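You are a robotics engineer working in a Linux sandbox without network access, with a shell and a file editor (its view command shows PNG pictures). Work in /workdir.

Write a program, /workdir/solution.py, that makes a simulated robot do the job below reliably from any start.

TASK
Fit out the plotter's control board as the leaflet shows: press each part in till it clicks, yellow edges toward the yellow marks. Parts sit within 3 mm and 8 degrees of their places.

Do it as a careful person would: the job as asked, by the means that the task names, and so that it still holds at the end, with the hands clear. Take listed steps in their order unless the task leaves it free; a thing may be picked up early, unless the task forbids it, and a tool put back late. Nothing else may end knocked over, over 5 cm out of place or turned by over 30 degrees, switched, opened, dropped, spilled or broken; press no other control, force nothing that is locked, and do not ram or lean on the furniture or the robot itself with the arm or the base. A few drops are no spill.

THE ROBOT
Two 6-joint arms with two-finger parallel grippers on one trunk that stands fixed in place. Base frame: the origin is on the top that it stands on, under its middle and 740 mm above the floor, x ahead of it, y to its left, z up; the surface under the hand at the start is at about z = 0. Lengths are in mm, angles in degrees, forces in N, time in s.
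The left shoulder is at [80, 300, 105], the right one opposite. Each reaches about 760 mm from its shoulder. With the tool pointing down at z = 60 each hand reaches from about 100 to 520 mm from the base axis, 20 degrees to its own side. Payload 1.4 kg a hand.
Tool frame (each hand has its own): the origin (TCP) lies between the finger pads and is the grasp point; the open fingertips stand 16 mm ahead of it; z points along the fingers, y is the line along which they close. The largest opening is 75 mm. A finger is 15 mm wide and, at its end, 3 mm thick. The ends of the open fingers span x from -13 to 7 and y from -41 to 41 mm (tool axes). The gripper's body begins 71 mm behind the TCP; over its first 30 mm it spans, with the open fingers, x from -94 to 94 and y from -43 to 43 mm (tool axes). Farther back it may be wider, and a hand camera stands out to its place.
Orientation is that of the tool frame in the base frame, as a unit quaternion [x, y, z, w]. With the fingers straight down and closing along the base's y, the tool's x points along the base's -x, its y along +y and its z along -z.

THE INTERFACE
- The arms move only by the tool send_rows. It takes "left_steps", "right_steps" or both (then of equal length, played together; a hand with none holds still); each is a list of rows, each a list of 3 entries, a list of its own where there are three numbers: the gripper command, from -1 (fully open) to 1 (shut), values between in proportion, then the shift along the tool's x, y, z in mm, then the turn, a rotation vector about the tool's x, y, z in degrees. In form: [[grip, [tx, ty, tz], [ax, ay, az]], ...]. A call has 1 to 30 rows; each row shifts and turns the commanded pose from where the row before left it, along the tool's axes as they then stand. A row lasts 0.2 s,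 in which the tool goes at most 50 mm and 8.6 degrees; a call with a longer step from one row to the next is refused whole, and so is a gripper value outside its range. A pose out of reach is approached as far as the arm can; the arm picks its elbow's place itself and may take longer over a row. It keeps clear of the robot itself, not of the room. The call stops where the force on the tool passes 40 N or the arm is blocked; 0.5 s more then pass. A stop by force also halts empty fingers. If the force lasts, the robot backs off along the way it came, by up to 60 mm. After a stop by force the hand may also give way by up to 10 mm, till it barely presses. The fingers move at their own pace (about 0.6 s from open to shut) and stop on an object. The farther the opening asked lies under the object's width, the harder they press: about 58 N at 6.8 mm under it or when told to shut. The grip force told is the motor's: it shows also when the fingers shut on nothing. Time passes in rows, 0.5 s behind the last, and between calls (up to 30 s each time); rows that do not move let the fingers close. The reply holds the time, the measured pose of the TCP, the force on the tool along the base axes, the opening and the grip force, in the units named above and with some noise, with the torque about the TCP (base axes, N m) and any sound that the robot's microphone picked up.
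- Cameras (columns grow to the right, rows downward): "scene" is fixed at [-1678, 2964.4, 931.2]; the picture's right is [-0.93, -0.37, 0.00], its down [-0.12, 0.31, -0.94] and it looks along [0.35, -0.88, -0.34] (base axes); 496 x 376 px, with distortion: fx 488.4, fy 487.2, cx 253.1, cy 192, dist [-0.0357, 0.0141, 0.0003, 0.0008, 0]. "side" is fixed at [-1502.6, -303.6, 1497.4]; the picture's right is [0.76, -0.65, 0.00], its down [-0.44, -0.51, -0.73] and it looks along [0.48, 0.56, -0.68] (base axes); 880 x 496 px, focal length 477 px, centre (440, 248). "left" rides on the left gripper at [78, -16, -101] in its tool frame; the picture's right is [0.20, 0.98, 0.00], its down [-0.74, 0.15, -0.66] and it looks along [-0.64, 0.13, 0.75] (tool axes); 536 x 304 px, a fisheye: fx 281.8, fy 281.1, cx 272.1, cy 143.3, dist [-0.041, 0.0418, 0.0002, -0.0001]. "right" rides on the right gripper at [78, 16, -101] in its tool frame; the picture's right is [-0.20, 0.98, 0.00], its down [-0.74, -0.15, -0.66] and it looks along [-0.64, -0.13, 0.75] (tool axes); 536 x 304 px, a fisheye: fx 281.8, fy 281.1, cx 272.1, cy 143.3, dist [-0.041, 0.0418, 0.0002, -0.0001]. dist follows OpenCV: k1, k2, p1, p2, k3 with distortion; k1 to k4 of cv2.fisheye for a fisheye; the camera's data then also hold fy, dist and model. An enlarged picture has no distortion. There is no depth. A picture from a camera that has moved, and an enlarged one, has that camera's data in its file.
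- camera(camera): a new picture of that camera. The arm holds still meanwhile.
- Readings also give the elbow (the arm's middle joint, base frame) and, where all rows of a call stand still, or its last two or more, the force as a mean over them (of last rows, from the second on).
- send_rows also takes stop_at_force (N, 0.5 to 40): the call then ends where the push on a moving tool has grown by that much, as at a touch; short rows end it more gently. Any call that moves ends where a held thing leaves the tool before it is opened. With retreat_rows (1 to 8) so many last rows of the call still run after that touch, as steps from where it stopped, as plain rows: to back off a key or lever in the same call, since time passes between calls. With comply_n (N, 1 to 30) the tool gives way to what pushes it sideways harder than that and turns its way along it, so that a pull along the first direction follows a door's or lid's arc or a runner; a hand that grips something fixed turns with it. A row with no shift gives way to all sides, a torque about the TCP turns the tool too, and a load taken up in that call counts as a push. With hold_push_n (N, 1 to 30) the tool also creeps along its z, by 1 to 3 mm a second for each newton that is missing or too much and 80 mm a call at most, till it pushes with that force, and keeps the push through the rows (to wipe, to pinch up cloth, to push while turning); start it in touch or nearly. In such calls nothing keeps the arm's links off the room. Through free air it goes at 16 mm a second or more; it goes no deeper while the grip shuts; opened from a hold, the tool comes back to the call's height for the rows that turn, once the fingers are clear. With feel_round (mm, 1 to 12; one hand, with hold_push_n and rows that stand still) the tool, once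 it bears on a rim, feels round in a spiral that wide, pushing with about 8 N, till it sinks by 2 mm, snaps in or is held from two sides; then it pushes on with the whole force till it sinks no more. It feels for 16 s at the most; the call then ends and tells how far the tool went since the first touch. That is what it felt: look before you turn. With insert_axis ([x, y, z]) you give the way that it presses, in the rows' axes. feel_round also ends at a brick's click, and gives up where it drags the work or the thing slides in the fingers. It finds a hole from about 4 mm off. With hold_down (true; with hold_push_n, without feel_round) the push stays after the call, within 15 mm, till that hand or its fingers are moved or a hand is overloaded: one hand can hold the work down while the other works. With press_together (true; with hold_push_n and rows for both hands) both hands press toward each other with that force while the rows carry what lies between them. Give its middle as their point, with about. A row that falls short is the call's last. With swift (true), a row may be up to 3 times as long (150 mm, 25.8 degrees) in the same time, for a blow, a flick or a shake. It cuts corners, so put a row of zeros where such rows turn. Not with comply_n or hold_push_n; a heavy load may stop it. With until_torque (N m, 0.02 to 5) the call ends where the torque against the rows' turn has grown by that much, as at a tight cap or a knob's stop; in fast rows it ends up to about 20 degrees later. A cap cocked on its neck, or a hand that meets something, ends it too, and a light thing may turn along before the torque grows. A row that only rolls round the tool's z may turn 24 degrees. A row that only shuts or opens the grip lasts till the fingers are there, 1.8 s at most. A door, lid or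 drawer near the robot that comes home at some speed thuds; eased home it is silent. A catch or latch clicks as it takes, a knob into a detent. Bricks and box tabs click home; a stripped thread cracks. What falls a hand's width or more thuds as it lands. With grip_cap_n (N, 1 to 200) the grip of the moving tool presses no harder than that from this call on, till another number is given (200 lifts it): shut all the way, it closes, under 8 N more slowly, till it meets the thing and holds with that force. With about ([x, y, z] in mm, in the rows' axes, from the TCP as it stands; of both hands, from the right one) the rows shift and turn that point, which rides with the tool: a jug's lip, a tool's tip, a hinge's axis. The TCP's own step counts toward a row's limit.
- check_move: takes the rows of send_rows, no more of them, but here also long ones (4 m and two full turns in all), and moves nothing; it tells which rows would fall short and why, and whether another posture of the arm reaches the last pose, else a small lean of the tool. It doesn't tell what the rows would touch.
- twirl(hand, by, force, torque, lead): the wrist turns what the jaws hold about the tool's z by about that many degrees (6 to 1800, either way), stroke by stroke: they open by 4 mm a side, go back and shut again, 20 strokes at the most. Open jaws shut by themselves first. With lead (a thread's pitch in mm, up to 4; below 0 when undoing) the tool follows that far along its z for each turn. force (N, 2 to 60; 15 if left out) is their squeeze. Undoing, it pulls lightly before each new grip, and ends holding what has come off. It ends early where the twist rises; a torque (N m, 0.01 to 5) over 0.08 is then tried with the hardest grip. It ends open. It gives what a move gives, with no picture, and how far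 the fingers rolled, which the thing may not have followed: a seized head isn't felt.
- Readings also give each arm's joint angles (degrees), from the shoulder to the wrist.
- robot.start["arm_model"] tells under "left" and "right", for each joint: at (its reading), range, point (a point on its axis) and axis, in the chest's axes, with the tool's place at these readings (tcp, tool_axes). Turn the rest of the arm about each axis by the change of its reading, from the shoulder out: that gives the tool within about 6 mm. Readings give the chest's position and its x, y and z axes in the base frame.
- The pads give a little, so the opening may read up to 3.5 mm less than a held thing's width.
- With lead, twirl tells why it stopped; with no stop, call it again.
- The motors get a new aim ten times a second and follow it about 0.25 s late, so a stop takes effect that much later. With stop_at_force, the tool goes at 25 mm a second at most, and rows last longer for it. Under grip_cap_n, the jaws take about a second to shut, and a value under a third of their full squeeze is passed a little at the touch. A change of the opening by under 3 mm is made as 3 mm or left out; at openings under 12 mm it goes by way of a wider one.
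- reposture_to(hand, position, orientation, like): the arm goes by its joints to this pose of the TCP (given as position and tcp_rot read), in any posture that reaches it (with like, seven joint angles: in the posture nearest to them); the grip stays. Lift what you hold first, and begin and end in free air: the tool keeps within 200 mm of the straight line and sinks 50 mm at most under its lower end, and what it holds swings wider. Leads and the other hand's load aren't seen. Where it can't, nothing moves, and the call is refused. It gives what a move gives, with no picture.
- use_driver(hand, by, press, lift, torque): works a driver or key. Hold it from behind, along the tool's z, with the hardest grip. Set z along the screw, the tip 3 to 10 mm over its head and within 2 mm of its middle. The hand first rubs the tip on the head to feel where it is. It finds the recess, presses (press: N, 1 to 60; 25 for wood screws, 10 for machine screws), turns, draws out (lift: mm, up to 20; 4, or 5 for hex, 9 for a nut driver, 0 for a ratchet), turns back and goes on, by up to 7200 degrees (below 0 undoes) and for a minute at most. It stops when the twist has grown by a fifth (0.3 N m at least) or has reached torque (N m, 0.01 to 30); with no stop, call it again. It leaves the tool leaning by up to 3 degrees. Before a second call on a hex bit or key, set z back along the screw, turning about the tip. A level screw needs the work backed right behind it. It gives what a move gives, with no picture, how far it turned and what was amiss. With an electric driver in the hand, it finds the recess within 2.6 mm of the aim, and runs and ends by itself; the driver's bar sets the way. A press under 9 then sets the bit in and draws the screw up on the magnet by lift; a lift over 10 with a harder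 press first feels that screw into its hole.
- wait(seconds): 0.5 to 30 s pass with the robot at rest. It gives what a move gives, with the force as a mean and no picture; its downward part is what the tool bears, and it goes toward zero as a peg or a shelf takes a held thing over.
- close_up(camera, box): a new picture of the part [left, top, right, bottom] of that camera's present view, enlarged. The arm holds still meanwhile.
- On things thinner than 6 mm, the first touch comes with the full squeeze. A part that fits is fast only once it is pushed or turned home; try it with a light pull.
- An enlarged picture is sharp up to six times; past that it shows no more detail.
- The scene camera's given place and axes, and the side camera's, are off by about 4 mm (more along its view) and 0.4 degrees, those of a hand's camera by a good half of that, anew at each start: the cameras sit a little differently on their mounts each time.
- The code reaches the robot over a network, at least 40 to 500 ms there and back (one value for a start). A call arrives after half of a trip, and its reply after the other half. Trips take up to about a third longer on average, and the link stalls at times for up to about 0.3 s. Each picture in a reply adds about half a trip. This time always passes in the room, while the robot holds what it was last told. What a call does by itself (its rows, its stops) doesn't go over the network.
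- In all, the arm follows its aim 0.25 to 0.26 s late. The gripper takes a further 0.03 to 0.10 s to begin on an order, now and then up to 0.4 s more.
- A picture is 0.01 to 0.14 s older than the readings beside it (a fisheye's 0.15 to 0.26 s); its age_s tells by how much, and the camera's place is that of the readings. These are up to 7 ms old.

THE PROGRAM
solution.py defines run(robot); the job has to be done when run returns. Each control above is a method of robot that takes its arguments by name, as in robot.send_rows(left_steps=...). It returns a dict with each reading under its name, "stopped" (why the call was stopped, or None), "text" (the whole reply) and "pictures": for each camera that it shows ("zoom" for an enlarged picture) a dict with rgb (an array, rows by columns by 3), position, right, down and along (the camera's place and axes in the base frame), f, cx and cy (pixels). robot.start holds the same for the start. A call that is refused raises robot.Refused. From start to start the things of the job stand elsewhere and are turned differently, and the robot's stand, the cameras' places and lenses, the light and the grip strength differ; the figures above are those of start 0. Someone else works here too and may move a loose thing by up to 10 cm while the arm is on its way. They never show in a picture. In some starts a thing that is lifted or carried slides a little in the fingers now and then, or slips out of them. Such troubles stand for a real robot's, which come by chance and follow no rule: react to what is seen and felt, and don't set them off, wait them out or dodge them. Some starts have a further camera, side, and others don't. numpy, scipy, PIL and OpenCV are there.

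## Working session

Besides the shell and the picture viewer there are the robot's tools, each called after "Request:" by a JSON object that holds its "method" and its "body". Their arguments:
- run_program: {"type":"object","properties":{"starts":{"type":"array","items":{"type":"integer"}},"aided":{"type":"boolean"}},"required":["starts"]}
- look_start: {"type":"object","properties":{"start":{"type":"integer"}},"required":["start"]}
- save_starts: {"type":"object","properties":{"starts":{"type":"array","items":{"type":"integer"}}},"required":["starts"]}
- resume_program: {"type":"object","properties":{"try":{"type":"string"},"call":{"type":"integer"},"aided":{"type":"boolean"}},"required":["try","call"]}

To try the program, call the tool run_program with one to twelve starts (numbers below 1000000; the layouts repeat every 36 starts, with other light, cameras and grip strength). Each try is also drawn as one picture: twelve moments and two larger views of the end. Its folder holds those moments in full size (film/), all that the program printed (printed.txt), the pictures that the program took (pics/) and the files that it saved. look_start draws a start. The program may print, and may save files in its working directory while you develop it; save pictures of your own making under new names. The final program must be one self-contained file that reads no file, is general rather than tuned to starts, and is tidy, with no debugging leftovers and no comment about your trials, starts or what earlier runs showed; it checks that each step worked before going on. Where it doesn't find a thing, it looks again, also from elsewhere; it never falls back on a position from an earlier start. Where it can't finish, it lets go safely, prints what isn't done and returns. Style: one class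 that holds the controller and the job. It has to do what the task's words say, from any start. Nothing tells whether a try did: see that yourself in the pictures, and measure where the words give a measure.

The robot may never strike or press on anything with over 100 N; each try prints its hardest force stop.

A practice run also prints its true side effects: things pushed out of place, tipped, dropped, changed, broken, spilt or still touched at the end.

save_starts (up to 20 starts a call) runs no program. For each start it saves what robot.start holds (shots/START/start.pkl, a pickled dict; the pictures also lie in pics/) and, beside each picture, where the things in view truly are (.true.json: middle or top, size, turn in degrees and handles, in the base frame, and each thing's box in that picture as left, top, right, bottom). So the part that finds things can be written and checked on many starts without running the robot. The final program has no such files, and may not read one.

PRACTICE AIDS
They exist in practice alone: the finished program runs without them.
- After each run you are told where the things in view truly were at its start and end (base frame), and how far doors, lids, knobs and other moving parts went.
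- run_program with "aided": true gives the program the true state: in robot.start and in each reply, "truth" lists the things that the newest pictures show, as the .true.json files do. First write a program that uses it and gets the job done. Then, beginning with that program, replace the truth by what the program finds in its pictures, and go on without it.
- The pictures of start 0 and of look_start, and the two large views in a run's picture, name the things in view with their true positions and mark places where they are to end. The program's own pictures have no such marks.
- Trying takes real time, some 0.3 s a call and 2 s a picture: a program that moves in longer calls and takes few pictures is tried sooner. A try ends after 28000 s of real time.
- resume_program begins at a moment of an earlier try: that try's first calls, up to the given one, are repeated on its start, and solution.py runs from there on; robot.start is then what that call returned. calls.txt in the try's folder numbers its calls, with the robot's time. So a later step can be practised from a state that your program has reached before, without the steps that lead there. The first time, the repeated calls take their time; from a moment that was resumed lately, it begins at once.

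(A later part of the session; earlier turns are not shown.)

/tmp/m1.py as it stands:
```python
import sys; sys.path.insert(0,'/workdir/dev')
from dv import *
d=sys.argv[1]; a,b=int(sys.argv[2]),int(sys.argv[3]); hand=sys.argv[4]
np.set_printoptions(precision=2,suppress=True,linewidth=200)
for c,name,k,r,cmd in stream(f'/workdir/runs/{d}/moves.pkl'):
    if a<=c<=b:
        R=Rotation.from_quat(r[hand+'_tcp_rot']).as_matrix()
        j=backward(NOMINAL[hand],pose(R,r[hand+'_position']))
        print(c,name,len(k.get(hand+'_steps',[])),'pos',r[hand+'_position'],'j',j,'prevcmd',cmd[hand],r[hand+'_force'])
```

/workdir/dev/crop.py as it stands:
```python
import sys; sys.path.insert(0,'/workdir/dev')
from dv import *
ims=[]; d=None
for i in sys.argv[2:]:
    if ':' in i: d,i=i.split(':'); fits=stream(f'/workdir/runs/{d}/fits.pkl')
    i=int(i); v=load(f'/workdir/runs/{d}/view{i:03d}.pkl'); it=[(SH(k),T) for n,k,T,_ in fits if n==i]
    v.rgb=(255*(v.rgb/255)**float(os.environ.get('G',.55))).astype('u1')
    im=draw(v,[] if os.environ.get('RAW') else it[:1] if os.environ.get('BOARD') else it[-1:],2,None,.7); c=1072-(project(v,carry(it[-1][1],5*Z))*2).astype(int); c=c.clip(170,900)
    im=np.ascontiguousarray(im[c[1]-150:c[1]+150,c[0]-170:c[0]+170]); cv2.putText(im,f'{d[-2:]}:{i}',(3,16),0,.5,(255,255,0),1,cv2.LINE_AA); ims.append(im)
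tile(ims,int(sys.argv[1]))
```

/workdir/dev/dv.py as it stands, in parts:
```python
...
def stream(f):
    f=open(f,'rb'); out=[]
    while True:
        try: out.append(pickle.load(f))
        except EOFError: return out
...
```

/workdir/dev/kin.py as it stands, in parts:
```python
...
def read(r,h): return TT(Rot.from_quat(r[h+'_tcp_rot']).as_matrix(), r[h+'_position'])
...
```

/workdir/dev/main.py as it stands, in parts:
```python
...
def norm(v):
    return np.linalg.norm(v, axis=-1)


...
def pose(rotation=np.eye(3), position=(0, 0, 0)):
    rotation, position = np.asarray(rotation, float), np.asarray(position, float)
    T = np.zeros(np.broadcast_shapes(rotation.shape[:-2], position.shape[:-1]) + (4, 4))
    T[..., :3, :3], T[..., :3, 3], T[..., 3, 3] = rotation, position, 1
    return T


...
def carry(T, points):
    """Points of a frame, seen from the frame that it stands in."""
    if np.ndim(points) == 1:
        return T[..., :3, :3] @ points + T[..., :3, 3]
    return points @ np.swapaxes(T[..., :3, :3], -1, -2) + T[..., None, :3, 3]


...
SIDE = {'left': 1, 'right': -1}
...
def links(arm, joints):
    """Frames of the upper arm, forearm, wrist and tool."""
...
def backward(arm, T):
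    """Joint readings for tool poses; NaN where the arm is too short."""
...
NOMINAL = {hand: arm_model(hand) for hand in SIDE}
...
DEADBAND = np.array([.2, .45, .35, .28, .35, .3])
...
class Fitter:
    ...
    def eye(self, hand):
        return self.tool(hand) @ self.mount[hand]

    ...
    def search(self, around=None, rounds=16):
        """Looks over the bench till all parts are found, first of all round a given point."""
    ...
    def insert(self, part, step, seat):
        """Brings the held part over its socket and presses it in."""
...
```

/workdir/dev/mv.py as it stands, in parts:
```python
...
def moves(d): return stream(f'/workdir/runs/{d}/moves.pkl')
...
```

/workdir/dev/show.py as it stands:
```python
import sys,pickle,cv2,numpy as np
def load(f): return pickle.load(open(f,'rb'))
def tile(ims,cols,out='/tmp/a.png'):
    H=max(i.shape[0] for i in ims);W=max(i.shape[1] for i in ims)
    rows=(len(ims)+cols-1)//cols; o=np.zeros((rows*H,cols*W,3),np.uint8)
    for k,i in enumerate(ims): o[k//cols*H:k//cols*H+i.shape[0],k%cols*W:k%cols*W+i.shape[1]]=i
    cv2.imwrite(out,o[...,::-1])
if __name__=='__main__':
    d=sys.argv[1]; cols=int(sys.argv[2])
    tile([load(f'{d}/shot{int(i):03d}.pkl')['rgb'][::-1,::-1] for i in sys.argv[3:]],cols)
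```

```bash
cd /workdir; cat src/h_grasp.py src/p_stuck.py
```

```text
# ---------------------------------------------------------------- ways to hold a part

def grasps_along(shape, axis):
    """Yields the tool's pose, the width held and a cost for how loosely, for grasps that close along an axis."""
    across = [axis - 2, axis - 1]
    low, high = shape.low[:, across], shape.high[:, across]
    cells = grid(*(np.arange(a + .4, b, 1.) for a, b in zip(low.min(0), high.max(0))))
    covers = ((cells[:, None] > low) & (cells[:, None] < high)).all(2)
    cells, covers = cells[covers.any(1)], covers[covers.any(1)]
    sturdy = covers & ((shape.high - shape.low).min(1) > 1) & (shape.material[:-1] != M.pins)
    tops, bottoms = (np.array([np.where(blocks, end, -99).max(1) for blocks in (covers, sturdy)], 'f4')
                     for end in (shape.high[:, axis], -shape.low[:, axis]))
    for sign, angle in itertools.product((1, -1), np.radians(np.arange(0, 360, 15))):
        y, z = sign * np.eye(3)[axis], np.array([np.cos(angle), np.sin(angle)]) @ np.eye(3)[across]
        R = np.array([np.cross(y, z), y, z]).T
        flat, centre = (cells @ R[across][:, ::2]).astype('f4'), shape.centre @ R
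        depths = np.arange(flat[:, 1].min() - TIP + 3.2, flat[:, 1].max() - 8)
        places = grid(centre[0] + np.arange(-15, 14, 3.), depths).astype('f4')
        px, pz = np.moveaxis(flat - places[:, None], -1, 0)
        inset = np.minimum(np.minimum(6.8 - px, TIP - pz), (px + 5 + .8 * (TIP - pz)) * .78)
        top, bottom = (np.where(inset > -1.3, ends[0], -99).max(1) for ends in (tops, bottoms))
        touch = (inset > 1) & (pz > -6) & (tops[1] > top[:, None] - .8) & (bottoms[1] > bottom[:, None] - .8)
        area = touch.sum(1) + 1e-6
        middle = touch @ cells / area[:, None]
        radius = np.sqrt(np.abs(touch @ (cells ** 2).sum(1) / area - (middle ** 2).sum(1))) * np.minimum(area / 40, 1) ** .3
        cost = (4 * np.maximum(4.4 - radius, 0) ** 2 + .02 * norm(middle - shape.centre[across]) ** 2
                + .12 * ((touch * px).sum(1) / area) ** 2 + 60 / area)
        for width in np.unique(top + bottom):
            costs = np.where(top + bottom == width, cost, np.inf).reshape(-1, len(depths))
            shallower = np.minimum.accumulate(np.c_[np.full(len(costs), 26), costs[:, :-1]], 1)
            for k in np.flatnonzero(costs < shallower - 1):
                yield pose(R, np.eye(3)[axis] * (top[k] - bottom[k]) / 2 + R[:, ::2] @ places[k]), float(width), cost[k]


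@lru_cache(None)
def grasps(kind):
    """The ways to hold a part, in its own frame."""
    rows = [row for axis in range(1 if kind == 'knob' else 3) for row in grasps_along(part_shape(kind), axis)]
    if kind == 'knob':
        rows = [(turn(2, angle) @ tool, width, cost + tool[1, 3] ** 2)
                for tool, width, cost in rows if abs(tool[1, 3] + 9 * tool[1, 2]) < 2 for angle in range(0, 180, 30)]
    return Record(**dict(zip(('tool', 'width', 'cost'), map(np.array, zip(*rows)))))


def some(ways, index):
    return Record(**{name: values[index] for name, values in vars(ways).items()})


def cheapest(ways, cost, count, random, variety=2.):
    """A varied choice of the grasps with the least cost, which is added to their own."""
    total = ways.cost + cost
    index = np.argsort(total + variety * random.gumbel(size=len(total)))[:min(count, np.isfinite(total).sum())]
    return some(Record(tool=ways.tool, width=ways.width, cost=total), index)


def one_way(tool, width):
    return Record(tool=tool[None], width=np.array([width]), cost=np.zeros(1))


def hand_points(hand, tools, widths):
    """Points on the fingers and the gripper's body for several poses and openings."""
    points = np.r_[finger_points(0), body_points(hand)]
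    sides = np.r_[np.repeat([.5, -.5], len(finger_points(0)) // 2), np.zeros(len(body_points(hand)))]
    return carry(tools, points + np.multiply.outer(widths, sides)[..., None] * Y)


def reserve(hand):
    """How much farther off than its fingertips each of the hand's points is to keep."""
    return np.clip(.1 * (4 - hand_points(hand, np.eye(4), 0)[:, 2]), 0, 8)


def near(solids, point, distance):
    return solids[(solids @ np.r_[point, 1]).max(1) < distance]


def room(hand, tools, widths, solids):
    """The least gap between the hand and the solids or the bench top."""
    points, extra = hand_points(hand, tools, widths), reserve(hand)
    tips, middle = extra < 2.1, tools[:, :3, 3].mean(0)
    spread = norm(tools[:, :3, 3] - middle).max()
    gaps = np.concatenate([gap(points[:, which], near(solids, middle, spread + distance)) for which, distance in ((tips, 55), (~tips, 190))], 1)
    return np.minimum((gaps - np.r_[extra[tips], extra[~tips]]).min(1), (points[..., 2] - extra + 1.5).min(1))


def screened(shape, hand, ways, eye):
    """For each grasp, the share of the part that the hand's fingers hide from an eye."""
    corners = shape.centre + .9 * grid(*zip(shape.low.min(0) - shape.centre, shape.high.max(0) - shape.centre))
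    points = carry(inv(ways.tool), (corners + np.multiply.outer((3, 8, 16, 30, 50), unit(eye - corners))).reshape(-1, 3))
    points[..., 1] = np.abs(points[..., 1]) - ways.width[:, None] / 2
    return (gap(points, gripper_solids(hand, 0)[:8:2]) < 0).reshape(len(points), 5, 8).any(1).mean(1)


def passing(shape, giver, giving, taking):
    """For each grasp of the giver and each of the other hand, the cost of passing a part between them."""
    taker, cost = OTHER[giver], np.full((len(giving.width), len(taking.width)), np.inf)
    points, extra = hand_points(giver, giving.tool, giving.width + 4).astype('f4'), 1.5 * reserve(giver)
    tips = extra < 3.1
    for k, (tool, width) in enumerate(zip(taking.tool, taking.width)):
        solids = placed(tool, gripper_solids(taker, round(width) + 2))
        solids = np.r_[solids, placed(tool, gripper_solids(taker, round(width) + 10)[:8])]
        index = np.nonzero(giving.tool[:, :3, 2] @ tool[:3, 2] < .3)[0]
        space = (gap(points[index][:, tips], solids[[0, 1, 2, 3, 12, 13, 14, 15]]) - extra[tips]).min(1)
        index, space = index[space > 1], space[space > 1]
        space = np.minimum(space, (gap(points[index][:, ~tips], solids) - extra[~tips]).min(1))
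        index, space = index[space > 1], space[space > 1]
        unseen = screened(shape, giver, some(giving, index), carry(tool, np.array([78., 0, -130])))
        cost[index, k] = 14 / space + 4 * (1 + giving.tool[index, :3, 2] @ tool[:3, 2]) + 60 * np.maximum(unseen - .25, 0)
    return cost
    # ------------------------------------------------------------ parts that are stuck

    def jammed(self, part):
        """Whether a loose part stands with its prongs through the board."""
        T = inv(self.board) @ part.T
        return T[2, 2] > .9 and T[2, 3] < -3 and way_out(part.kind, T) > -1 and part.kind != 'knob'

    def sight_jam(self, hand, part):
        """Finds a jammed part anew. Returns the board's place as this hand finds it, and the part's place on it."""
        T = inv(self.board) @ part.T
        view, board = self.sight_socket(hand, T)
        found = rated(part.shape, self.on_board(view, board, part), board @ T, 2.5, 4)
        part.sure = found.good
        if not found.good:
            raise Setback('the part is not where it was')
        sight, depth = carry(found.T, part.shape.centre) - view.eye[:3, 3], carry(inv(board) @ found.T, prongs(part.kind))[:, 2].min()
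        T = inv(board) @ shift(sight * (-.8 - depth) / sight[2]) @ found.T
        part.T = self.board @ T
        return board, shift(*T[:2, 3], 0) @ turn(2, twist(T)[2])

    def stroke_grip(self, stroke):
        """The hand, its pose in the board's frame and its opening for a stroke; None where neither hand has room."""
        near_end, far_end = (stroke.brace + 7.5, stroke.back - 7.5) if stroke.brace < stroke.back else (stroke.back - 2.5, stroke.brace + 2.5)
        tools = stroke.line @ shift(0, (near_end + far_end) / 2, TIP + .8) @ turn(2, np.array([0, 180])) @ turn(0, 180) @ shift(1.5 * X)
        width, options = max(far_end - near_end, 0), []
        for hand in SIDE:
            joints = backward(self.arm[hand], np.array([shift(0, 0, rise) @ self.board @ tools for rise in (0, HOVER)]))
            reach, space = slack(self.arm[hand], joints).min(0), room(hand, self.board @ tools, np.full(2, width), self.things())
            options += [(60 / reach[k] - 15 * min(space[k], 1) + self.effort(hand, joints[1, k]), hand, tools[k], width)
                        for k in np.nonzero((reach > 2) & (space > -2.5))[0]]
        return min(options, key=lambda option: option[0])[1:] if options else None

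    def ease(self, part):
        """Slides a jammed part a little toward the board's edge. It yields only slowly, to the fingers' steady force."""
        board, T = self.sight_jam(self.face(middle(part)), part)
        plans = first_strokes(part.kind, T, np.r_[board_shape().solids, placed(inv(self.board), self.lying(part))])
        plans = [*itertools.islice(((stroke, grip) for stroke in plans if (grip := self.stroke_grip(stroke))), 1 + 2 * self.setbacks)]
        if not plans:
            raise Setback(f'the {part.kind} is jammed in the board')
        stroke, (hand, tool, width) = plans[-1]
        way, length = np.sign(stroke.back - stroke.brace), STROKE + 4 * (way_out(part.kind, stroke.end) < 3)
        self.park(OTHER[hand])
        self.set_width(hand, width)
        self.travel(hand, backward(self.arm[hand], shift(0, 0, HOVER) @ board @ tool))
        self.glide(hand, shift(0, 0, 24) @ board @ tool)
        tool = self.sight_socket(hand, T)[1] @ tool
        self.glide(hand, shift(0, 0, 20) @ tool, 8, .5)
        self.glide(hand, tool, 4, .5)
        self.bear(hand, self.joints(hand), -(12 if way > 0 else 4) * Z, 3)
        aim = np.clip(width + way * (length + 14), 0, OPEN)
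        self.set_width(hand, aim)
        self.wait(2)
        gaps = [self.width(hand)]
        while abs(gaps[-1] - gaps[0]) < length and abs(gaps[-1] - aim) > 2 and not (len(gaps) > 4 and abs(gaps[-1] - gaps[-5]) < .3):
            self.wait(30)
            gaps.append(self.width(hand))
        self.anchor(hand)
        self.set_width(hand, max(gaps[-1] - 6 * way, 0))
        part.T, part.sure = shift(abs(gaps[-1] - gaps[0]) * (self.board @ stroke.line)[:3, 1]) @ part.T, abs(gaps[-1] - aim) > 2
        self.lift(hand, HOVER)
        if abs(gaps[-1] - gaps[0]) < 1.5:
            raise Setback(f'the {part.kind} does not yield')
        self.setbacks = 0

    def holder_of(self, part):
        """The pose of the holder that an upright part has its prongs in, if any."""
        if part.T[2, 2] > .9 and 3 < part.T[2, 3] < 15.5 and part.kind != 'knob':
            return next((T for T in self.holders.values() if (np.abs(carry(inv(T), middle(part))[:2]) < (100, 72)).all()), None)

    def unnest(self, part):
        """Where a part that was just grasped has its prongs in a holder, draws it out while the other hand holds that down."""
        hand, other, joints, holder = part.hand, OTHER[part.hand], self.joints(part.hand), self.holder_of(part)
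        if holder is None:
            return
        self.set_width(other, 0)
        spots = self.random.uniform((-80, -52, 5), (80, 52, 5), (6000, 3))
        k, tools, postures = self.pokes(other, carry(holder, spots), 55, self.things())
        apart = (spots[k] - carry(inv(holder), middle(part)))[:, :2]
        lever = (((88, 60) - spots[k, :2] * np.sign(apart)) / np.abs(apart)).min(1)
        pushes = np.minimum(strength(self.arm[other], postures), 28)
        pulls = np.minimum(pushes * lever / (1 + lever), .7 * strength(self.arm[hand], joints)).clip(8, 18)
        best, height = np.argmax(pushes * lever / (1 + lever)), self.tool(hand)[2, 3]
        self.descend(other, tools[best], 1.5)
        self.bear(other, self.joints(other), -pushes[best] * Z, 3)
        for count in range(1, 130):
            force = min(4 * count, pulls[best])
            if force > 4 * count - 4:
                self.bear(hand, joints, force * Z, 4)
            else:
                self.wait(30)
            free = self.tool(hand)[2, 3] - height > 5 + .3 * force
            if free:
                break
        self.bear(hand, self.joints(hand) if free else joints, np.zeros(3))
        self.bear(other, postures[best], np.zeros(3))
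        self.lift(other, HOVER)
        self.park(other)
        if not free:
            raise Setback(f'the {part.kind} is jammed in its holder')
```

```bash
cd /workdir/runs; grep -n -B7 -A6 'heard: pop' 036_start0/log.txt | cut -c1-190 | tail -16; echo; grep -n -B12 -A4 'thud' 036_start12/log.txt | cut -c1-190; echo; grep -n -B12 -A12 'thud' 036_start13/log.txt | cut -c1-190
```

```text
137-[846 c457 v124]     fit b 0.84 0.80 p 0.66 rel [-0.   0.7  7.8] [0.1 0.2 0.2] held [ 0. -0.  0.] F [1.8, -2.0, 0.6]
138-[850 c461 v126]     fit b 0.83 0.80 p 0.67 rel [-0.2  0.5  6.4] [0.  0.1 0.1] held [-0.  0.  0.] F [2.9, -1.9, 7.4]
139-[852 c462 v126]     bear [ -0.  -0. -14.] [-0.8 -1.  -0.8] [2.1, -1.7, 14.1]
140-[854 c463 v126]     bear [ -0.  -0. -22.] [-0.8 -0.9 -1.7] [-0.7, 0.9, 19.5]
141-[855 c464 v126]     bear [ -0.  -0. -29.] [-1.7 -1.4 -2.5] [-0.6, 0.0, 26.8]
142-[855 c465 v126]   >> heard: snap
143-[857 c465 v126]     bear [ -0.  -0. -35.] [-0.5 -0.9 -7.1] [2.1, -3.5, 8.3]
144:[857 c466 v126]   >> heard: pop
145-[897 c483 v131]   confirm None True fit 0.19 col -0.99 yel -39 sh 0.25 n191 d[-109  -90   21] tilt 180 yaw 96.0
146-[897 c483 v131]   SETBACK Setback('the stepper does not sit in its socket') ['deliver', 'insert', 'confirm']
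147-[897 c483 v131] search (array([330.7, 111.1,  33.9]),)
148-[907 c486 v132] overlook left [265. 317. 299.]
149-[918 c489 v133] overlook left [192. 105. 393.]
150-[921 c491 v134] overlook left [249.  88. 312.]

79-[345 c212 v45]     track fit 0.64 col -0.01 yel 35 sh 1.00 n368 [-4.8  5.4 -4.  -0.6  1.   0. ]
80-[347 c214 v46]     track fit 0.60 col 0.00 yel 36 sh 1.00 n369 [-0.3  0.1  0.   0.   0.4  0.5]
81-[349 c216 v47]     track fit 0.59 col -0.31 yel 31 sh 0.80 n258 [ 0.  0.  0. -0.  0. -0.]
82-[361 c225 v47]     clasp w 22.1/12.4 err [ 1.6  0.4 -0.3 -0.1 -0.2  0.3]
83-[365 c227 v47]   SETBACK Setback('the fingers did not shut on the part') ['deliver', 'pass_on', 'hand_over', 'clasp']
84-[365 c227 v47] STEP 2 stepper cpu 28 real 367
85-[365 c227 v47]   hand_over right w 12.4 cost 7 angle 150 [ 15.  16. 101.  34.  28.  75.]
86-[369 c230 v48]     inspect fit 0.62 col 0.13 yel 43 sh 0.94 n237 [ 0.   0.  -0.1 -0.1  0.  -0. ] y2.5
87-[374 c233 v49]     track fit 0.64 col -0.10 yel 33 sh 1.00 n368 [-5.1  4.8 -3.4 -0.4  1.4  0. ]
88-[375 c235 v50]     track fit 0.49 col -0.35 yel 34 sh 1.00 n246 [ 0.  0.  0. -0. -0. -0.]
89-[378 c237 v51]     track fit 0.56 col -0.42 yel 26 sh 0.91 n244 [ 0.  0.  0. -0. -0. -0.]
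90-[385 c242 v51]     clasp w 12.2/12.4 err [ 0.4  0.  -0.3  0.  -0.   0.1]
91:[385 c243 v51]   >> heard: thud | stopped in row 1 (left hand): the held thing left the tool
92-[392 c248 v51]   SETBACK Setback('the part has left the fingers') ['deliver', 'pass_on', 'hand_over', 'check_hold']
93-[392 c248 v51] search (array([381.5, -15.6, 191.5]),)
94-[402 c251 v52] overlook left [268.  -0. 335.]
95-[405 c253 v53] overlook left [383. 138. 349.]

135-[596 c413 v101]   take left fuse [110 142   4] up[0. 1. 0.] low 0.9 y1.0 | d[-6 -1  2] tilt 87 yaw -169.0 w 18.7 cost 67 down -0.96
136-[607 c418 v102]     track fit 0.71 col 0.77 yel 0 sh 1.00 n176 [ 0.1  3.1 -0.3  0.3 -0.7  0.3]
137-[609 c420 v103]     track fit 0.68 col 0.53 yel 0 sh 1.00 n173 [-0.3 -0.   0.4 -0.1 -0.4  0.1]
138-[615 c425 v103]     clasp w 18.0/18.7 err [-0.5  1.  -0.2 -0.1 -0.  -0.1]
139-[617 c427 v104]     inspect fit 0.74 col 0.04 yel 0 sh 0.84 n97 [-1.4 -0.2 -0.4 -0.3 -0.   0.7] y1.0
140-[617 c427 v104] STEP 5 fuse cpu 41 real 663
141-[617 c427 v104]   hand_over left w 5.3 cost 8 angle 105 [ 31.   7. 107.  -8.  42.  82.]
142-[626 c430 v105]     inspect fit 0.81 col -0.52 yel 0 sh 0.81 n93 [-0.2 -0.1  0.2  0.3  0.  -0.3] y1.0
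143-[630 c433 v106]     track fit 0.78 col 0.67 yel 0 sh 0.79 n85 [-0.1 -2.4 -2.3 -0.5  0.  -0.9]
144-[632 c435 v107]     track fit 0.78 col 0.40 yel 0 sh 0.88 n83 [-0.5 -1.8 -1.  -0.5  0.2 -1.1]
145-[634 c437 v108]     track fit 0.75 col 0.17 yel 0 sh 0.89 n93 [-0.1 -0.  -0.2 -0.2  0.1 -0.7]
146-[641 c443 v108]     clasp w 2.5/5.3 err [-0.8  1.   0.7  0.  -0.3  0.2]
147:[641 c444 v108]   >> heard: thud
148-[648 c449 v109]     inspect fit 0.00 col -1.00 yel 0 sh 0.09 n24 [ 0.  0.  0.  0. -0.  0.] y1.0
149-[648 c449 v109] STEP 5 fuse cpu 43 real 703
150-[648 c449 v109]   insert right fuse down -1.00 str 35
151-[653 c451 v110]     inspect fit 0.18 col -1.00 yel 0 sh 0.11 n40 [ 0.  0.  0.  0. -0.  0.] y1.0
152-[658 c453 v110]     watch 2 d 340 el 0.54 own el 0.83 cos 0.23
153-[659 c456 v112]   SETBACK Setback('the part does not sit in the fingers as it should') ['deliver', 'insert', 'sight_fit']
154-[659 c456 v112] STEP 5 fuse cpu 45 real 716
155-[659 c456 v112]   insert right fuse down -1.00 str 35
156-[666 c460 v113]     inspect fit 0.16 col -1.00 yel 0 sh 0.14 n52 [ 0.  0.  0.  0. -0.  0.] y1.0
157-[671 c462 v113]     watch 2 d 340 el 0.33 own el 0.83 cos 0.14
158-[672 c465 v115]   SETBACK Setback('the part does not sit in the fingers as it should') ['deliver', 'insert', 'sight_fit']
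159-[672 c465 v115] STEP 5 fuse cpu 46 real 729
```

```bash
cd /workdir/runs; for n in 0 4 6 7 9 12 13 16; do echo -n "$n: "; grep -h -E ' clasp | take | hand_over ' 036_start$n/log.txt | awk '{ if ($4=="take") printf "T%s ", substr($6,1,2); else if ($4=="hand_over") printf "H "; else printf "%s ", $6 }' | cut -c1-700; echo; done; python3 /tmp/m1.py 036_start13 443 450 right | cut -c1-60; python3 - <<'EOF'
import sys; sys.path.insert(0,'/workdir/dev')
from dv import *
for c,name,k,r,cmd in stream('/workdir/runs/036_start13/moves.pkl'):
    if 442<=c<=452: print(c,r['left_width'],r['right_width'],r['right_gripper_force'],r.get('heard'))
EOF
```

```text
0: Tco Tco 10.8/11.9 Tdi 36.8/38.2 Tst 14.4/15.2 H 12.4/12.4 Tst 14.4/15.2 H 12.0/12.4 H 14.4/15.2 H 12.4/12.4 H 14.4/15.2 H 22.0/12.4 H 12.0/12.4 Tst 19.6/20.5 H 11.2/11.2 Tst 19.6/20.5 H 11.2/11.2 Tfu 18.0/18.4 H H 4.0/5.3 Tre Tre 21.2/22.5 H 14.4/15.6 Tmo 21.2/22.2 H 12.0/13.4 Tmo 21.2/22.2 H 12.0/13.4 Tmo 21.2/22.2 H 12.0/13.4 Tpo 12.0/13.4 H 11.6/12.6 

4: Tco 10.7/11.9 Tdi 34.9/36.0 Tst 12.2/12.4 H 19.5/20.5 H 21.0/11.2 H 12.6/12.4 H 14.7/15.2 H H 10.9/11.2 Tst 14.5/15.2 H 22.1/12.4 H 21.8/12.4 H 12.2/12.4 Tst 14.3/15.2 H 12.4/12.4 

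6: Tco 11.0/11.9 Tdi 34.9/36.0 Tst 14.5/15.2 H 12.3/12.4 Tst 19.7/20.5 H 12.3/12.4 H 14.4/15.2 H 12.7/12.4 H 14.8/15.2 H 22.0/12.4 H 12.4/12.4 H 14.5/15.2 H 12.3/12.4 H 14.6/15.2 H 12.4/12.4 H 15.4/15.2 H 12.2/12.4 

7: Tco 10.8/11.9 hand H H H 

9: Tco Tco 11.0/11.9 Tdi 35.7/36.0 Tst 19.8/20.5 H H 12.5/12.4 Tst 14.4/15.2 H 12.5/12.4 Tst 19.8/20.5 H 10.6/11.2 Tfu 17.9/18.7 H 14.8/5.3 H 4.2/5.3 Tre 21.3/22.5 H 21.3/22.2 H 21.3/22.5 Tmo 21.3/22.2 H 11.8/13.4 Tmo Tmo Tmo Tmo Tmo Tmo Tmo Tmo Tpo Tpo Tpo Tpo 

12: Tco Tco 17.3/18.8 hand H 17.3/18.8 H 43.0/44.5 Tdi 35.0/36.0 Tst 14.4/15.2 H 22.1/12.4 H 12.2/12.4 Tst 19.7/20.5 H 21.1/11.2 H 22.1/12.4 H 22.1/12.4 H 12.0/12.4 Tst 14.4/15.2 H 12.2/12.4 Tst 14.6/15.2 H 11.0/11.2 Tfu Tfu 18.0/18.7 H 4.1/5.3 Tre Tre 21.1/22.2 H 14.4/15.6 Tmo 21.4/22.2 H 12.0/13.4 Tmo 21.6/22.2 H 11.8/13.4 Tmo Tmo Tmo Tmo Tpo 11.8/13.4 H 12.0/13.4 Tkn Tkn Tkn Tkn Tkn 17.8/19.0 

13: Tco 10.8/11.9 Tdi 34.9/36.0 Tst 19.8/20.5 H 11.2/11.2 Tst 19.8/20.5 H 11.2/11.2 Tst 19.8/20.5 H 10.8/11.2 Tfu 18.0/18.7 H 2.5/5.3 H H H H H H H H H H H H H H H H H H H H H H H H H H H H H H H H H H H H H H H H H H H H H H H H H H H H H H H H H H H H H H 

16: Tco 42.8/44.5 Tdi 28.1/29.4 H 37.1/38.2 H 28.1/29.4 

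443 send_rows 1 pos [354.8, -74.5, 261.4] j [ 46.63 -30.05 1
444 send_rows 0 pos [354.4, -74.2, 258.7] j [ 46.68 -29.91 1
446 send_rows 0 pos [341.0, -49.0, 264.6] j [ 48.18 -29.64 1
448 send_rows 0 pos [356.1, -70.3, 258.3] j [ 46.97 -28.98 1
450 send_rows 17 pos [280.5, 31.7, 93.8] j [ 59.83  37.4   6
442 17.6 14.8 0.1 None
443 17.6 2.5 54.7 None
444 26.6 1.8 54.8 thud
446 26.6 0.7 54.6 None
448 26.6 0.0 42.2 None
450 26.6 0.0 42.4 None
```

```bash
cd /workdir; python3 - <<'EOF'
import sys; sys.path.insert(0,'/workdir/dev')
from dv import *
for c,name,k,r,cmd in stream('/workdir/runs/036_start12/moves.pkl'):
    if 223<=c<=227 or 240<=c<=244: print(c,name,r['time'],[(h,len(v),v[-1][0]) for h,v in k.items() if 'steps' in h],r['left_width'],r['right_width'],r['left_gripper_force'],r['stopped'],r['left_force'])
    if c==225: print(r['text'])
EOF
grep -h -A1 -E 'clasp w (2[12].[0-9]/1[12]|14.8/5)' runs/036_*/log.txt | grep clasp | cut -c1-100
```

```text
223 send_rows 359.1 [('left_steps', 1, 0.40266667683919266)] 22.1 14.4 0.0 None [0.6, -0.1, -0.6]
225 send_rows 361.0 [('left_steps', 5, 0.40266667683919266)] 22.1 14.4 0.0 None [0.4, 0.1, 0.4]
time: 361.0
left_position: [261.8, 86.6, 247.4]
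left_tcp_rot: [0.099, 0.693, -0.622, 0.351]
left_force: [0.4, 0.1, 0.4]
left_ft_torque: [0.0, -0.08, 0.04]
left_width: 22.1
left_gripper_force: 0.0
left_joint angles: [14.7, -38.0, 0.0, 152.0, -25.9, 36.0, 54.0]
left_elbow: [-78.0, 335.9, 312.8]
right_position: [305.5, -0.6, 246.8]
right_tcp_rot: [0.332, 0.768, 0.495, -0.234]
right_force: [1.4, -0.2, -0.2]
right_ft_torque: [-0.05, 0.04, 0.01]
right_width: 14.4
right_gripper_force: 54.9
right_joint angles: [25.7, -2.0, 0.0, 112.9, 26.6, 32.9, 96.3]
right_elbow: [70.1, -295.0, 369.0]
left joints allow a turn about the tool's z of: [170.0, -60.0]
chest position: [-0.0, -0.1, 104.9]
chest axes: [[1.0, 0.0, 0.0], [0.0, 1.0, 0.0], [0.0, 0.0, 1.0]]
227 send_rows 365.3 [('left_steps', 17, 0.40266667683919266)] 22.1 14.4 0.0 None [1.7, -1.0, -1.1]
240 send_rows 382.9 [('left_steps', 2, 0.40266667683919266)] 22.1 14.4 0.1 None [1.6, -0.6, -2.2]
241 send_rows 383.9 [('left_steps', 2, 0.40266667683919266)] 22.1 14.4 0.0 None [-0.1, -0.2, -1.6]
242 send_rows 385.0 [('left_steps', 1, 1.0)] 12.2 14.4 55.2 None [0.5, -0.2, 0.8]
243 send_rows 385.8 [('right_steps', 1, 0.376)] 0.0 23.3 42.1 stopped in row 1 (left hand): the held thing left the tool; the commanded pose is now the measured one [-0.4, 0.0, -2.7]
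[1089 c618 v163]     clasp w 22.0/12.4 err [ 4.  -1.1 -1.8 -0.3  0.1 -1.3]
[1093 c620 v163]   SETBACK Setback('the fingers did not shut on the part') ['deliver', 'pass_on', 'h
[361 c225 v47]     clasp w 22.1/12.4 err [ 1.6  0.4 -0.3 -0.1 -0.2  0.3]
[365 c227 v47]   SETBACK Setback('the fingers did not shut on the part') ['deliver', 'pass_on', 'han
[495 c305 v68]     clasp w 21.1/11.2 err [ 0.9  1.8  4.5 -0.1 -0.1  0.3]
[500 c308 v68]   SETBACK Setback('the fingers did not shut on the part') ['deliver', 'pass_on', 'han
[524 c327 v72]     clasp w 22.1/12.4 err [-0.1 -1.3 -7.6  1.7  0.5 -0.2]
[530 c329 v72]   SETBACK Setback('the fingers did not shut on the part') ['deliver', 'pass_on', 'han
[552 c348 v76]     clasp w 22.1/12.4 err [-0.2  0.5  1.8  0.1  0.   0.2]
[556 c350 v76]   SETBACK Setback('the fingers did not shut on the part') ['deliver', 'pass_on', 'han
[616 c644 v193]     clasp w 21.0/11.2 err [-0.1  0.7 -2.8  0.6  0.1  0.2]
[622 c646 v193]   SETBACK Setback('the fingers did not shut on the part') ['deliver', 'pass_on', 'ha
[1360 c1409 v416]     clasp w 22.1/12.4 err [-0.1 -0.5 -0.6  0.   0.  -0.1]
[1363 c1411 v416]   SETBACK Setback('the fingers did not shut on the part') ['deliver', 'pass_on', '
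[1384 c1431 v420]     clasp w 21.8/12.4 err [ 0.3 -0.3 -0.5  0.1  0.  -0. ]
[1386 c1433 v420]   SETBACK Setback('the fingers did not shut on the part') ['deliver', 'pass_on', '
[413 c348 v86]     clasp w 22.0/12.4 err [-0.9  0.1 -1.3 -0.2  0.5  0.1]
[421 c351 v86]   SETBACK Setback('the fingers did not shut on the part') ['deliver', 'pass_on', 'han
[1433 c1329 v373]     clasp w 14.8/5.3 err [ 1.1  0.2  0.5  0.  -0.1 -0. ]
[1438 c1332 v373]   SETBACK Setback('the fingers did not shut on the part') ['deliver', 'pass_on', '
```

```bash
cd /workdir; python3 - <<'EOF'
import sys,re; sys.path.insert(0,'/workdir/dev')
from dv import *
for n in (0,4,6,9,12):
    M_=stream(f'/workdir/runs/036_start{n}/moves.pkl'); L=open(f'/workdir/runs/036_start{n}/log.txt').read().split('\n')
    for i,l in enumerate(L):
        if 'did not shut' in l:
            c=int(re.search(r' c(\d+)',L[i-1]).group(1))
            for cc,name,k,r,cmd in M_:
                if c-5<=cc<c:
                    for h in SIDE:
                        if h+'_steps' in k and k[h+'_steps'][-1][0]==1: print(n,cc,h,r[h+'_width'],L[i-1].split('clasp')[1],'|',' '.join(x.split('track ')[-1][:20] for x in L[i-4:i-1]),L[i-1].split(']')[0])
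EOF
python3 dev/crop.py 4 036_start12:45 46 47 49 50 51 036_start4:191 192 193 414 415 416
```

```text
0 615 right 0.0  w 22.0/12.4 err [ 4.  -1.1 -1.8 -0.3  0.1 -1.3] | fit 0.60 col 0.43 ye fit 0.61 col 0.44 ye fit 0.62 col 0.47 ye [1089 c618 v163
4 641 left 0.0  w 21.0/11.2 err [-0.1  0.7 -2.8  0.6  0.1  0.2] | fit 0.65 col 0.28 ye fit 0.55 col 0.45 ye fit 0.54 col 0.45 ye [616 c644 v193
4 1406 right 18.1  w 22.1/12.4 err [-0.1 -0.5 -0.6  0.   0.  -0.1] | fit 0.55 col 0.44 ye fit 0.41 col 0.19 ye fit 0.54 col 0.19 ye [1360 c1409 v416
4 1428 right 17.8  w 21.8/12.4 err [ 0.3 -0.3 -0.5  0.1  0.  -0. ] | fit 0.52 col 0.48 ye fit 0.50 col 0.52 ye fit 0.40 col 0.11 ye [1384 c1431 v420
6 345 right 18.0  w 22.0/12.4 err [-0.9  0.1 -1.3 -0.2  0.5  0.1] | fit 0.61 col 0.43 ye fit 0.60 col 0.50 ye fit 0.59 col 0.51 ye [413 c348 v86
9 1326 right 0.0  w 14.8/5.3 err [ 1.1  0.2  0.5  0.  -0.1 -0. ] | fit 0.83 col 0.80 ye fit 0.78 col 0.77 ye fit 0.70 col 0.66 ye [1433 c1329 v373
12 222 left 0.0  w 22.1/12.4 err [ 1.6  0.4 -0.3 -0.1 -0.2  0.3] | fit 0.64 col -0.01 y fit 0.60 col 0.00 ye fit 0.59 col -0.31 y [361 c225 v47
12 302 left 0.0  w 21.1/11.2 err [ 0.9  1.8  4.5 -0.1 -0.1  0.3] | fit 0.61 col 0.24 ye fit 0.57 col 0.09 ye fit 0.41 col -0.34 y [495 c305 v68
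12 324 left 0.0  w 22.1/12.4 err [-0.1 -1.3 -7.6  1.7  0.5 -0.2] | fit 0.69 col 0.15 ye fit 0.58 col 0.11 ye fit 0.58 col 0.05 ye [524 c327 v72
12 345 left 0.0  w 22.1/12.4 err [-0.2  0.5  1.8  0.1  0.   0.2] | fit 0.68 col 0.00 ye fit 0.62 col -0.01 y fit 0.72 col 0.06 ye [552 c348 v76
```

View /tmp/a.png

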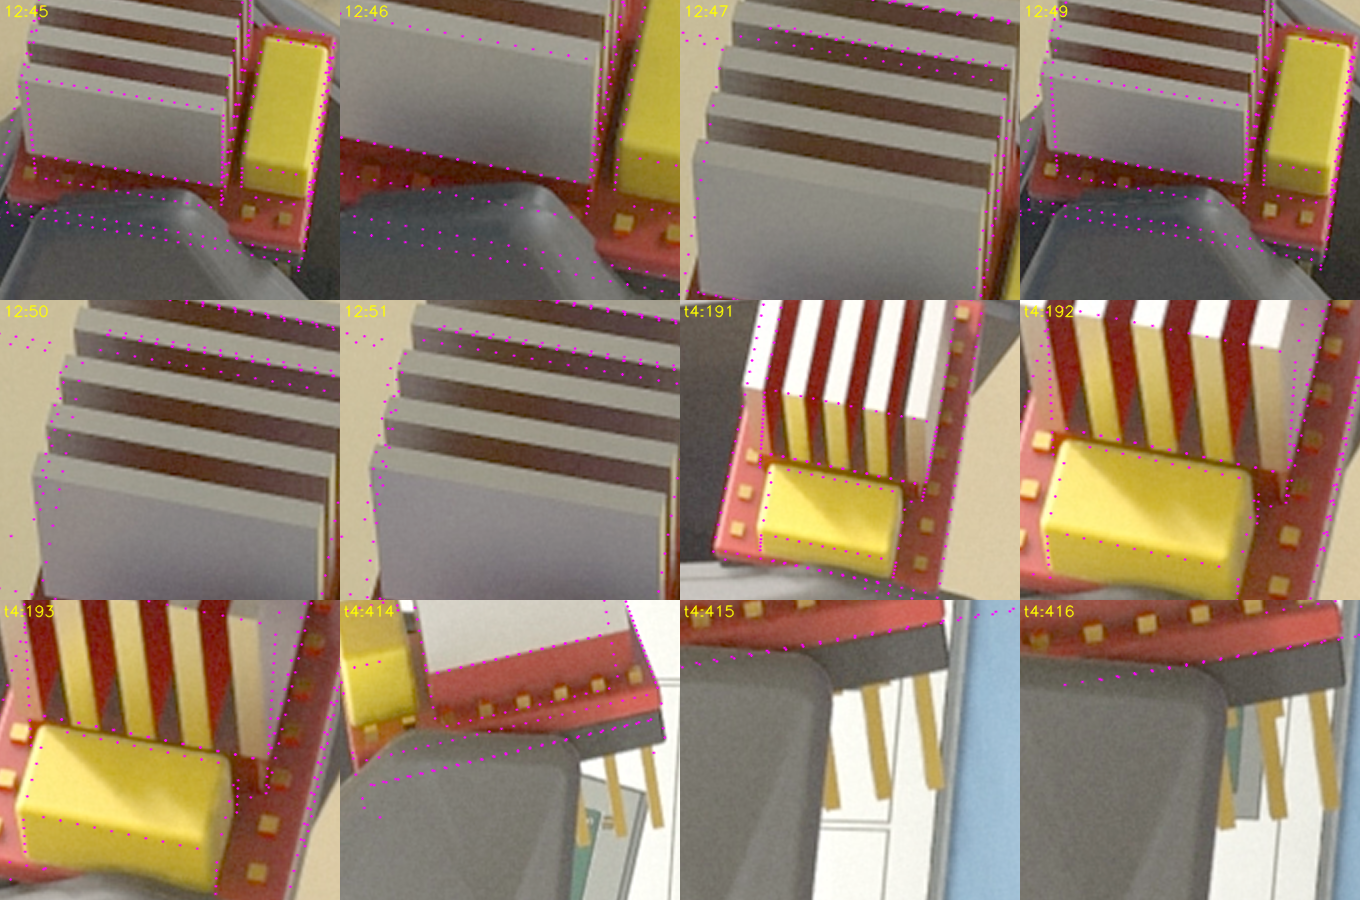

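```bash
cd /workdir; python3 /tmp/m1.py 036_start12 312 325 left; python3 /tmp/m1.py 036_start12 294 303 left;  python3 /tmp/m1.py 036_start0 608 616 right
```

```text
313 send_rows 27 pos [275.2, 26.1, 225.4] j [ 69.02 -31.44 145.83 -16.29 116.15 -48.42] prevcmd [-50.2  -30.45 104.65  75.28  89.65  -0.3 ] [-1.2, 1.0, -1.8]
315 send_rows 4 pos [300.8, 5.5, 218.2] j [ 66.71 -21.21 138.89 -15.79 117.32 -46.65] prevcmd [ 69.01 -31.65 146.28 -17.87 115.81 -49.77] [-1.4, 2.1, -1.5]
317 send_rows 3 pos [313.9, -9.0, 216.5] j [ 65.3  -16.4  135.9  -17.42 115.95 -46.65] prevcmd [ 66.71 -21.02 138.7  -17.83 117.6  -47.01] [-1.3, -0.4, 0.8]
319 send_rows 4 pos [320.8, -13.8, 207.2] j [ 64.79 -13.54 135.83 -19.93 116.3  -46.5 ] prevcmd [ 65.07 -16.85 136.27 -19.19 115.57 -47.71] [-1.9, 0.8, -0.1]
320 send_rows 2 pos [323.6, -14.1, 215.4] j [ 64.34 -13.83 136.06 -22.12 115.79 -47.58] prevcmd [ 64.39 -14.06 136.07 -22.54 115.84 -47.77] [-0.7, -0.4, 0.9]
321 send_rows 2 pos [322.6, -13.7, 221.9] j [ 64.52 -14.52 135.87 -22.25 116.01 -47.54] prevcmd [ 64.2  -15.04 136.27 -24.87 115.43 -48.75] [-0.2, 0.1, -0.5]
322 send_rows 2 pos [322.9, -14.9, 226.3] j [ 64.43 -14.67 135.82 -23.11 115.62 -47.6 ] prevcmd [ 64.73 -15.73 135.77 -25.02 116.14 -48.75] [0.6, -0.7, 1.5]
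323 send_rows 2 pos [321.7, -15.5, 213.1] j [ 64.69 -13.67 135.92 -21.41 115.79 -47.8 ] prevcmd [ 64.81 -15.73 136.26 -25.02 115.65 -48.75] [0.5, 1.8, 0.3]
324 send_rows 1 pos [321.8, -15.3, 213.2] j [ 64.69 -13.68 135.9  -21.34 115.83 -47.93] prevcmd [ 64.97 -14.2  136.46 -22.07 116.14 -48.75] [-0.5, 1.0, 1.0]
325 send_rows 1 pos [321.1, -16.5, 210.4] j [ 64.82 -13.36 135.85 -21.09 115.76 -47.76] prevcmd [ 64.97 -14.2  136.46 -22.07 116.14 -48.75] [-0.2, -0.4, 1.4]
295 send_rows 3 pos [312.5, -44.7, 181.8] j [ 61.98  -5.29 116.44  14.6  123.98  61.28] prevcmd [ 64.06  -8.62 116.64  16.56 126.19  61.48] [-1.7, 3.0, -1.2]
297 send_rows 4 pos [319.9, -48.7, 175.2] j [ 60.9   -3.51 116.15  12.97 122.62  60.19] prevcmd [ 61.88  -5.81 117.01  12.71 124.2   60.07] [-2.4, 0.9, 0.4]
298 send_rows 2 pos [321.7, -48.7, 176.5] j [ 60.9   -3.49 116.28  12.15 123.08  59.2 ] prevcmd [ 60.65  -3.89 116.18  10.66 123.19  59.24] [-1.7, -1.1, 0.8]
299 send_rows 2 pos [323.2, -48.6, 178.9] j [ 60.84  -3.68 116.43  11.65 123.5   60.1 ] prevcmd [ 60.61  -4.72 116.55   8.62 124.1   58.59] [-0.2, -2.2, 0.9]
300 send_rows 2 pos [325.6, -49.9, 186.2] j [ 60.61  -4.22 116.59  10.09 123.35  59.51] prevcmd [ 60.51  -5.57 116.55   7.41 124.56  59.75] [-1.0, -0.1, -1.2]
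301 send_rows 2 pos [324.8, -47.5, 191.1] j [ 60.67  -4.73 115.75  11.75 123.68  59.61] prevcmd [ 60.51  -6.23 116.06   6.7  124.56  59.19] [0.5, -1.3, -0.5]
302 send_rows 1 pos [324.9, -47.5, 191.3] j [ 60.65  -4.72 115.71  11.79 123.66  59.6 ] prevcmd [ 60.99  -6.35 115.77  11.13 124.75  59.19] [0.4, -0.1, -1.5]
303 send_rows 1 pos [325.0, -47.5, 191.5] j [ 60.64  -4.72 115.66  11.83 123.65  59.59] prevcmd [ 60.99  -6.35 115.77  11.13 124.75  59.19] [-0.8, -0.2, -1.5]
608 send_rows 3 pos [248.9, -72.8, 235.9] j [ 22.32 -38.34 140.3    7.23  46.44  48.35] prevcmd [ 18.98 -42.09 141.12   9.57  43.79  48.55] [-1.0, -0.6, -0.6]
610 send_rows 4 pos [256.4, -65.0, 231.7] j [ 24.3  -36.25 140.14   5.24  49.54  49.48] prevcmd [ 22.59 -37.77 139.62   5.89  46.13  49.42] [-0.5, -6.3, -0.3]
611 send_rows 2 pos [257.6, -64.0, 231.9] j [ 24.32 -36.03 140.52   4.    49.48  50.02] prevcmd [ 25.22 -35.67 140.09   2.53  48.51  50.93] [-0.3, -8.4, 0.9]
612 send_rows 2 pos [257.4, -62.4, 234.6] j [ 24.75 -36.09 140.32   3.6   49.82  50.23] prevcmd [ 25.95 -35.54 140.45   0.09  47.12  52.07] [3.5, -10.5, -0.4]
613 send_rows 2 pos [256.4, -62.0, 236.4] j [ 24.86 -36.31 140.3    3.42  49.72  50.34] prevcmd [ 26.65 -36.44 139.96  -1.1   45.8   52.68] [2.6, -10.6, -1.5]
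614 send_rows 2 pos [256.5, -60.9, 237.4] j [ 24.88 -36.06 140.39   2.66  49.34  50.86] prevcmd [ 26.93 -36.47 139.85  -1.89  44.14  53.08] [-0.3, -12.9, -3.3]
615 send_rows 1 pos [246.8, -54.7, 245.2] j [ 25.86 -36.07 140.39   0.63  46.59  51.37] prevcmd [ 27.09 -35.81 139.67  -2.5   42.58  53.37] [-0.6, -2.5, -1.5]
616 send_rows 1 pos [235.4, -49.2, 252.0] j [ 26.97 -36.06 140.16  -0.47  43.89  52.25] prevcmd [ 27.09 -35.81 139.67  -2.5   42.58  53.37] [-0.9, -0.7, -0.8]
```

```bash
cd /workdir; cat > /tmp/sag.py <<'EOF'
import sys,re; sys.path.insert(0,'/workdir/dev')
from dv import *
def zs(h,j):
    u,f,w,t=links(NOMINAL[h],j)
    return np.stack([carry(u,np.array([0,0,264.]))[...,2],carry(f,np.array([245,0,60.]))[...,2],carry(t,np.array([-44,0,-80.]))[...,2],t[...,2,0]*100],-1)
ALL={}
for n in (0,4,6,9,12,13,16):
    M_=stream(f'/workdir/runs/036_start{n}/moves.pkl')
    for h in SIDE:
        J=[backward(NOMINAL[h],pose(Rotation.from_quat(m[3][h+'_tcp_rot']).as_matrix(),m[3][h+'_position'])) for m in M_]
        rows=[]
        for i in range(1,len(M_)-1):
            c,name,k,r,cmd=M_[i]
            if name!='send_rows' or h+'_steps' not in k or r['stopped'] or 'reach' in r['text'] or norm(np.array(r[h+'_force']))>4.5: continue
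            cm=M_[i+1][4][h]
            if np.abs(cm-J[i]).max()>5 or not np.isfinite(cm-J[i]+J[i-1]).all(): continue
            z=zs(h,J[i]+.01*np.eye(7,6)); g=(z[:6]-z[6])/.01
            rows.append((cm-J[i],J[i]-J[i-1],g,len(k[h+'_steps'])))
        ALL[n,h]=[np.array(a) for a in zip(*rows)]
pickle.dump(ALL,open('/tmp/sag.pkl','wb'))
for j in range(6):
    print('joint',j+1)
    for key,(off,mv,g,nr) in ALL.items():
        m=(np.abs(mv[:,j])>.6)&(nr<12)
        if m.sum()<40: continue
        s=np.sign(mv[m,j]); G=g[m,j]
        A=np.c_[G,s,s*np.abs(G[:,2]),np.ones(m.sum())]
        x=np.linalg.solve(A.T@A+.01*np.eye(7),A.T@off[m,j]); 
        if key[0] in(0,12,9): print(' ',key,m.sum(),x,'rms %.2f -> %.2f'%((off[m,j]-s*DEADBAND[j]).std(),(A@x-off[m,j]).std()))
EOF
python3 /tmp/sag.py
```

```text
joint 1
  (0, 'left') 58 [0.   0.   0.   0.   0.19 0.   0.03] rms 0.18 -> 0.18
  (0, 'right') 48 [0.   0.   0.   0.   0.21 0.   0.07] rms 0.19 -> 0.19
  (9, 'right') 41 [ 0.    0.    0.    0.    0.23  0.   -0.02] rms 0.17 -> 0.17
  (12, 'left') 78 [ 0.    0.    0.    0.    0.14  0.   -0.  ] rms 0.31 -> 0.30
joint 2
  (0, 'left') 81 [-0.09  0.05  0.1  -0.02  0.01  0.09  0.7 ] rms 0.23 -> 0.19
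  (0, 'right') 53 [-0.14  0.15 -0.    0.09  0.1   0.07  0.71] rms 0.25 -> 0.22
  (9, 'right') 72 [-0.08  0.04 -0.07  0.08  0.41 -0.01 -0.17] rms 0.45 -> 0.39
  (12, 'left') 113 [-0.32  0.26  0.05  0.05  0.2   0.04  1.19] rms 0.45 -> 0.44
  (12, 'right') 59 [ 0.3  -0.26 -0.07  0.04  0.41  0.01 -1.51] rms 0.43 -> 0.41
joint 3
  (0, 'left') 129 [ 0.   -0.07  0.06 -0.01 -0.02  0.09 -0.1 ] rms 0.33 -> 0.30
  (0, 'right') 80 [ 0.    0.44 -0.07 -0.13 -0.1   0.1   1.41] rms 0.35 -> 0.31
  (9, 'left') 45 [ 0.    0.05 -0.05  0.03  0.2   0.04  0.04] rms 0.31 -> 0.30
  (9, 'right') 124 [ 0.    0.01 -0.06 -0.02 -0.17  0.11 -0.26] rms 0.33 -> 0.32
  (12, 'left') 114 [ 0.    0.09  0.02  0.05 -0.08  0.08  0.37] rms 0.42 -> 0.41
  (12, 'right') 80 [ 0.    0.33 -0.03 -0.08  1.08 -0.15  1.28] rms 0.53 -> 0.50
joint 4
  (0, 'left') 146 [ 0.    0.    0.05  0.02  0.24  0.06 -0.05] rms 0.36 -> 0.35
  (0, 'right') 88 [ 0.    0.    0.47 -0.05  0.17  0.11  0.26] rms 0.60 -> 0.46
  (9, 'left') 50 [ 0.    0.    0.02  0.12  0.27  0.13 -0.24] rms 0.46 -> 0.40
  (9, 'right') 156 [ 0.    0.    0.09 -0.02  0.15  0.2   0.07] rms 0.37 -> 0.32
  (12, 'left') 144 [ 0.    0.    0.2   0.06  0.26  0.07 -0.24] rms 0.79 -> 0.74
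  (12, 'right') 86 [ 0.    0.   -0.04  0.    0.3  -0.02  0.  ] rms 0.38 -> 0.38
joint 5
  (0, 'left') 71 [ 0.    0.   -0.06 -0.05  0.16  0.26  0.04] rms 0.27 -> 0.24
  (0, 'right') 51 [ 0.    0.    0.25  0.02  0.49 -0.36 -0.18] rms 0.59 -> 0.56
  (9, 'right') 68 [ 0.    0.   -0.09  0.01  0.22  0.23 -0.07] rms 0.29 -> 0.28
  (12, 'left') 92 [ 0.    0.    0.36 -0.09  0.3   0.24 -0.07] rms 0.53 -> 0.51
  (12, 'right') 45 [ 0.    0.    0.12 -0.05  0.18  0.28 -0.04] rms 0.30 -> 0.27
joint 6
  (0, 'left') 60 [ 0.    0.   -0.   -0.02  0.21  0.    0.05] rms 0.23 -> 0.22
  (0, 'right') 50 [ 0.    0.   -0.    0.23  0.24 -0.    0.15] rms 0.45 -> 0.41
  (9, 'right') 52 [ 0.    0.    0.    0.04  0.21 -0.    0.  ] rms 0.25 -> 0.23
  (12, 'left') 91 [ 0.    0.    0.    0.1   0.23  0.   -0.22] rms 0.44 -> 0.42
```

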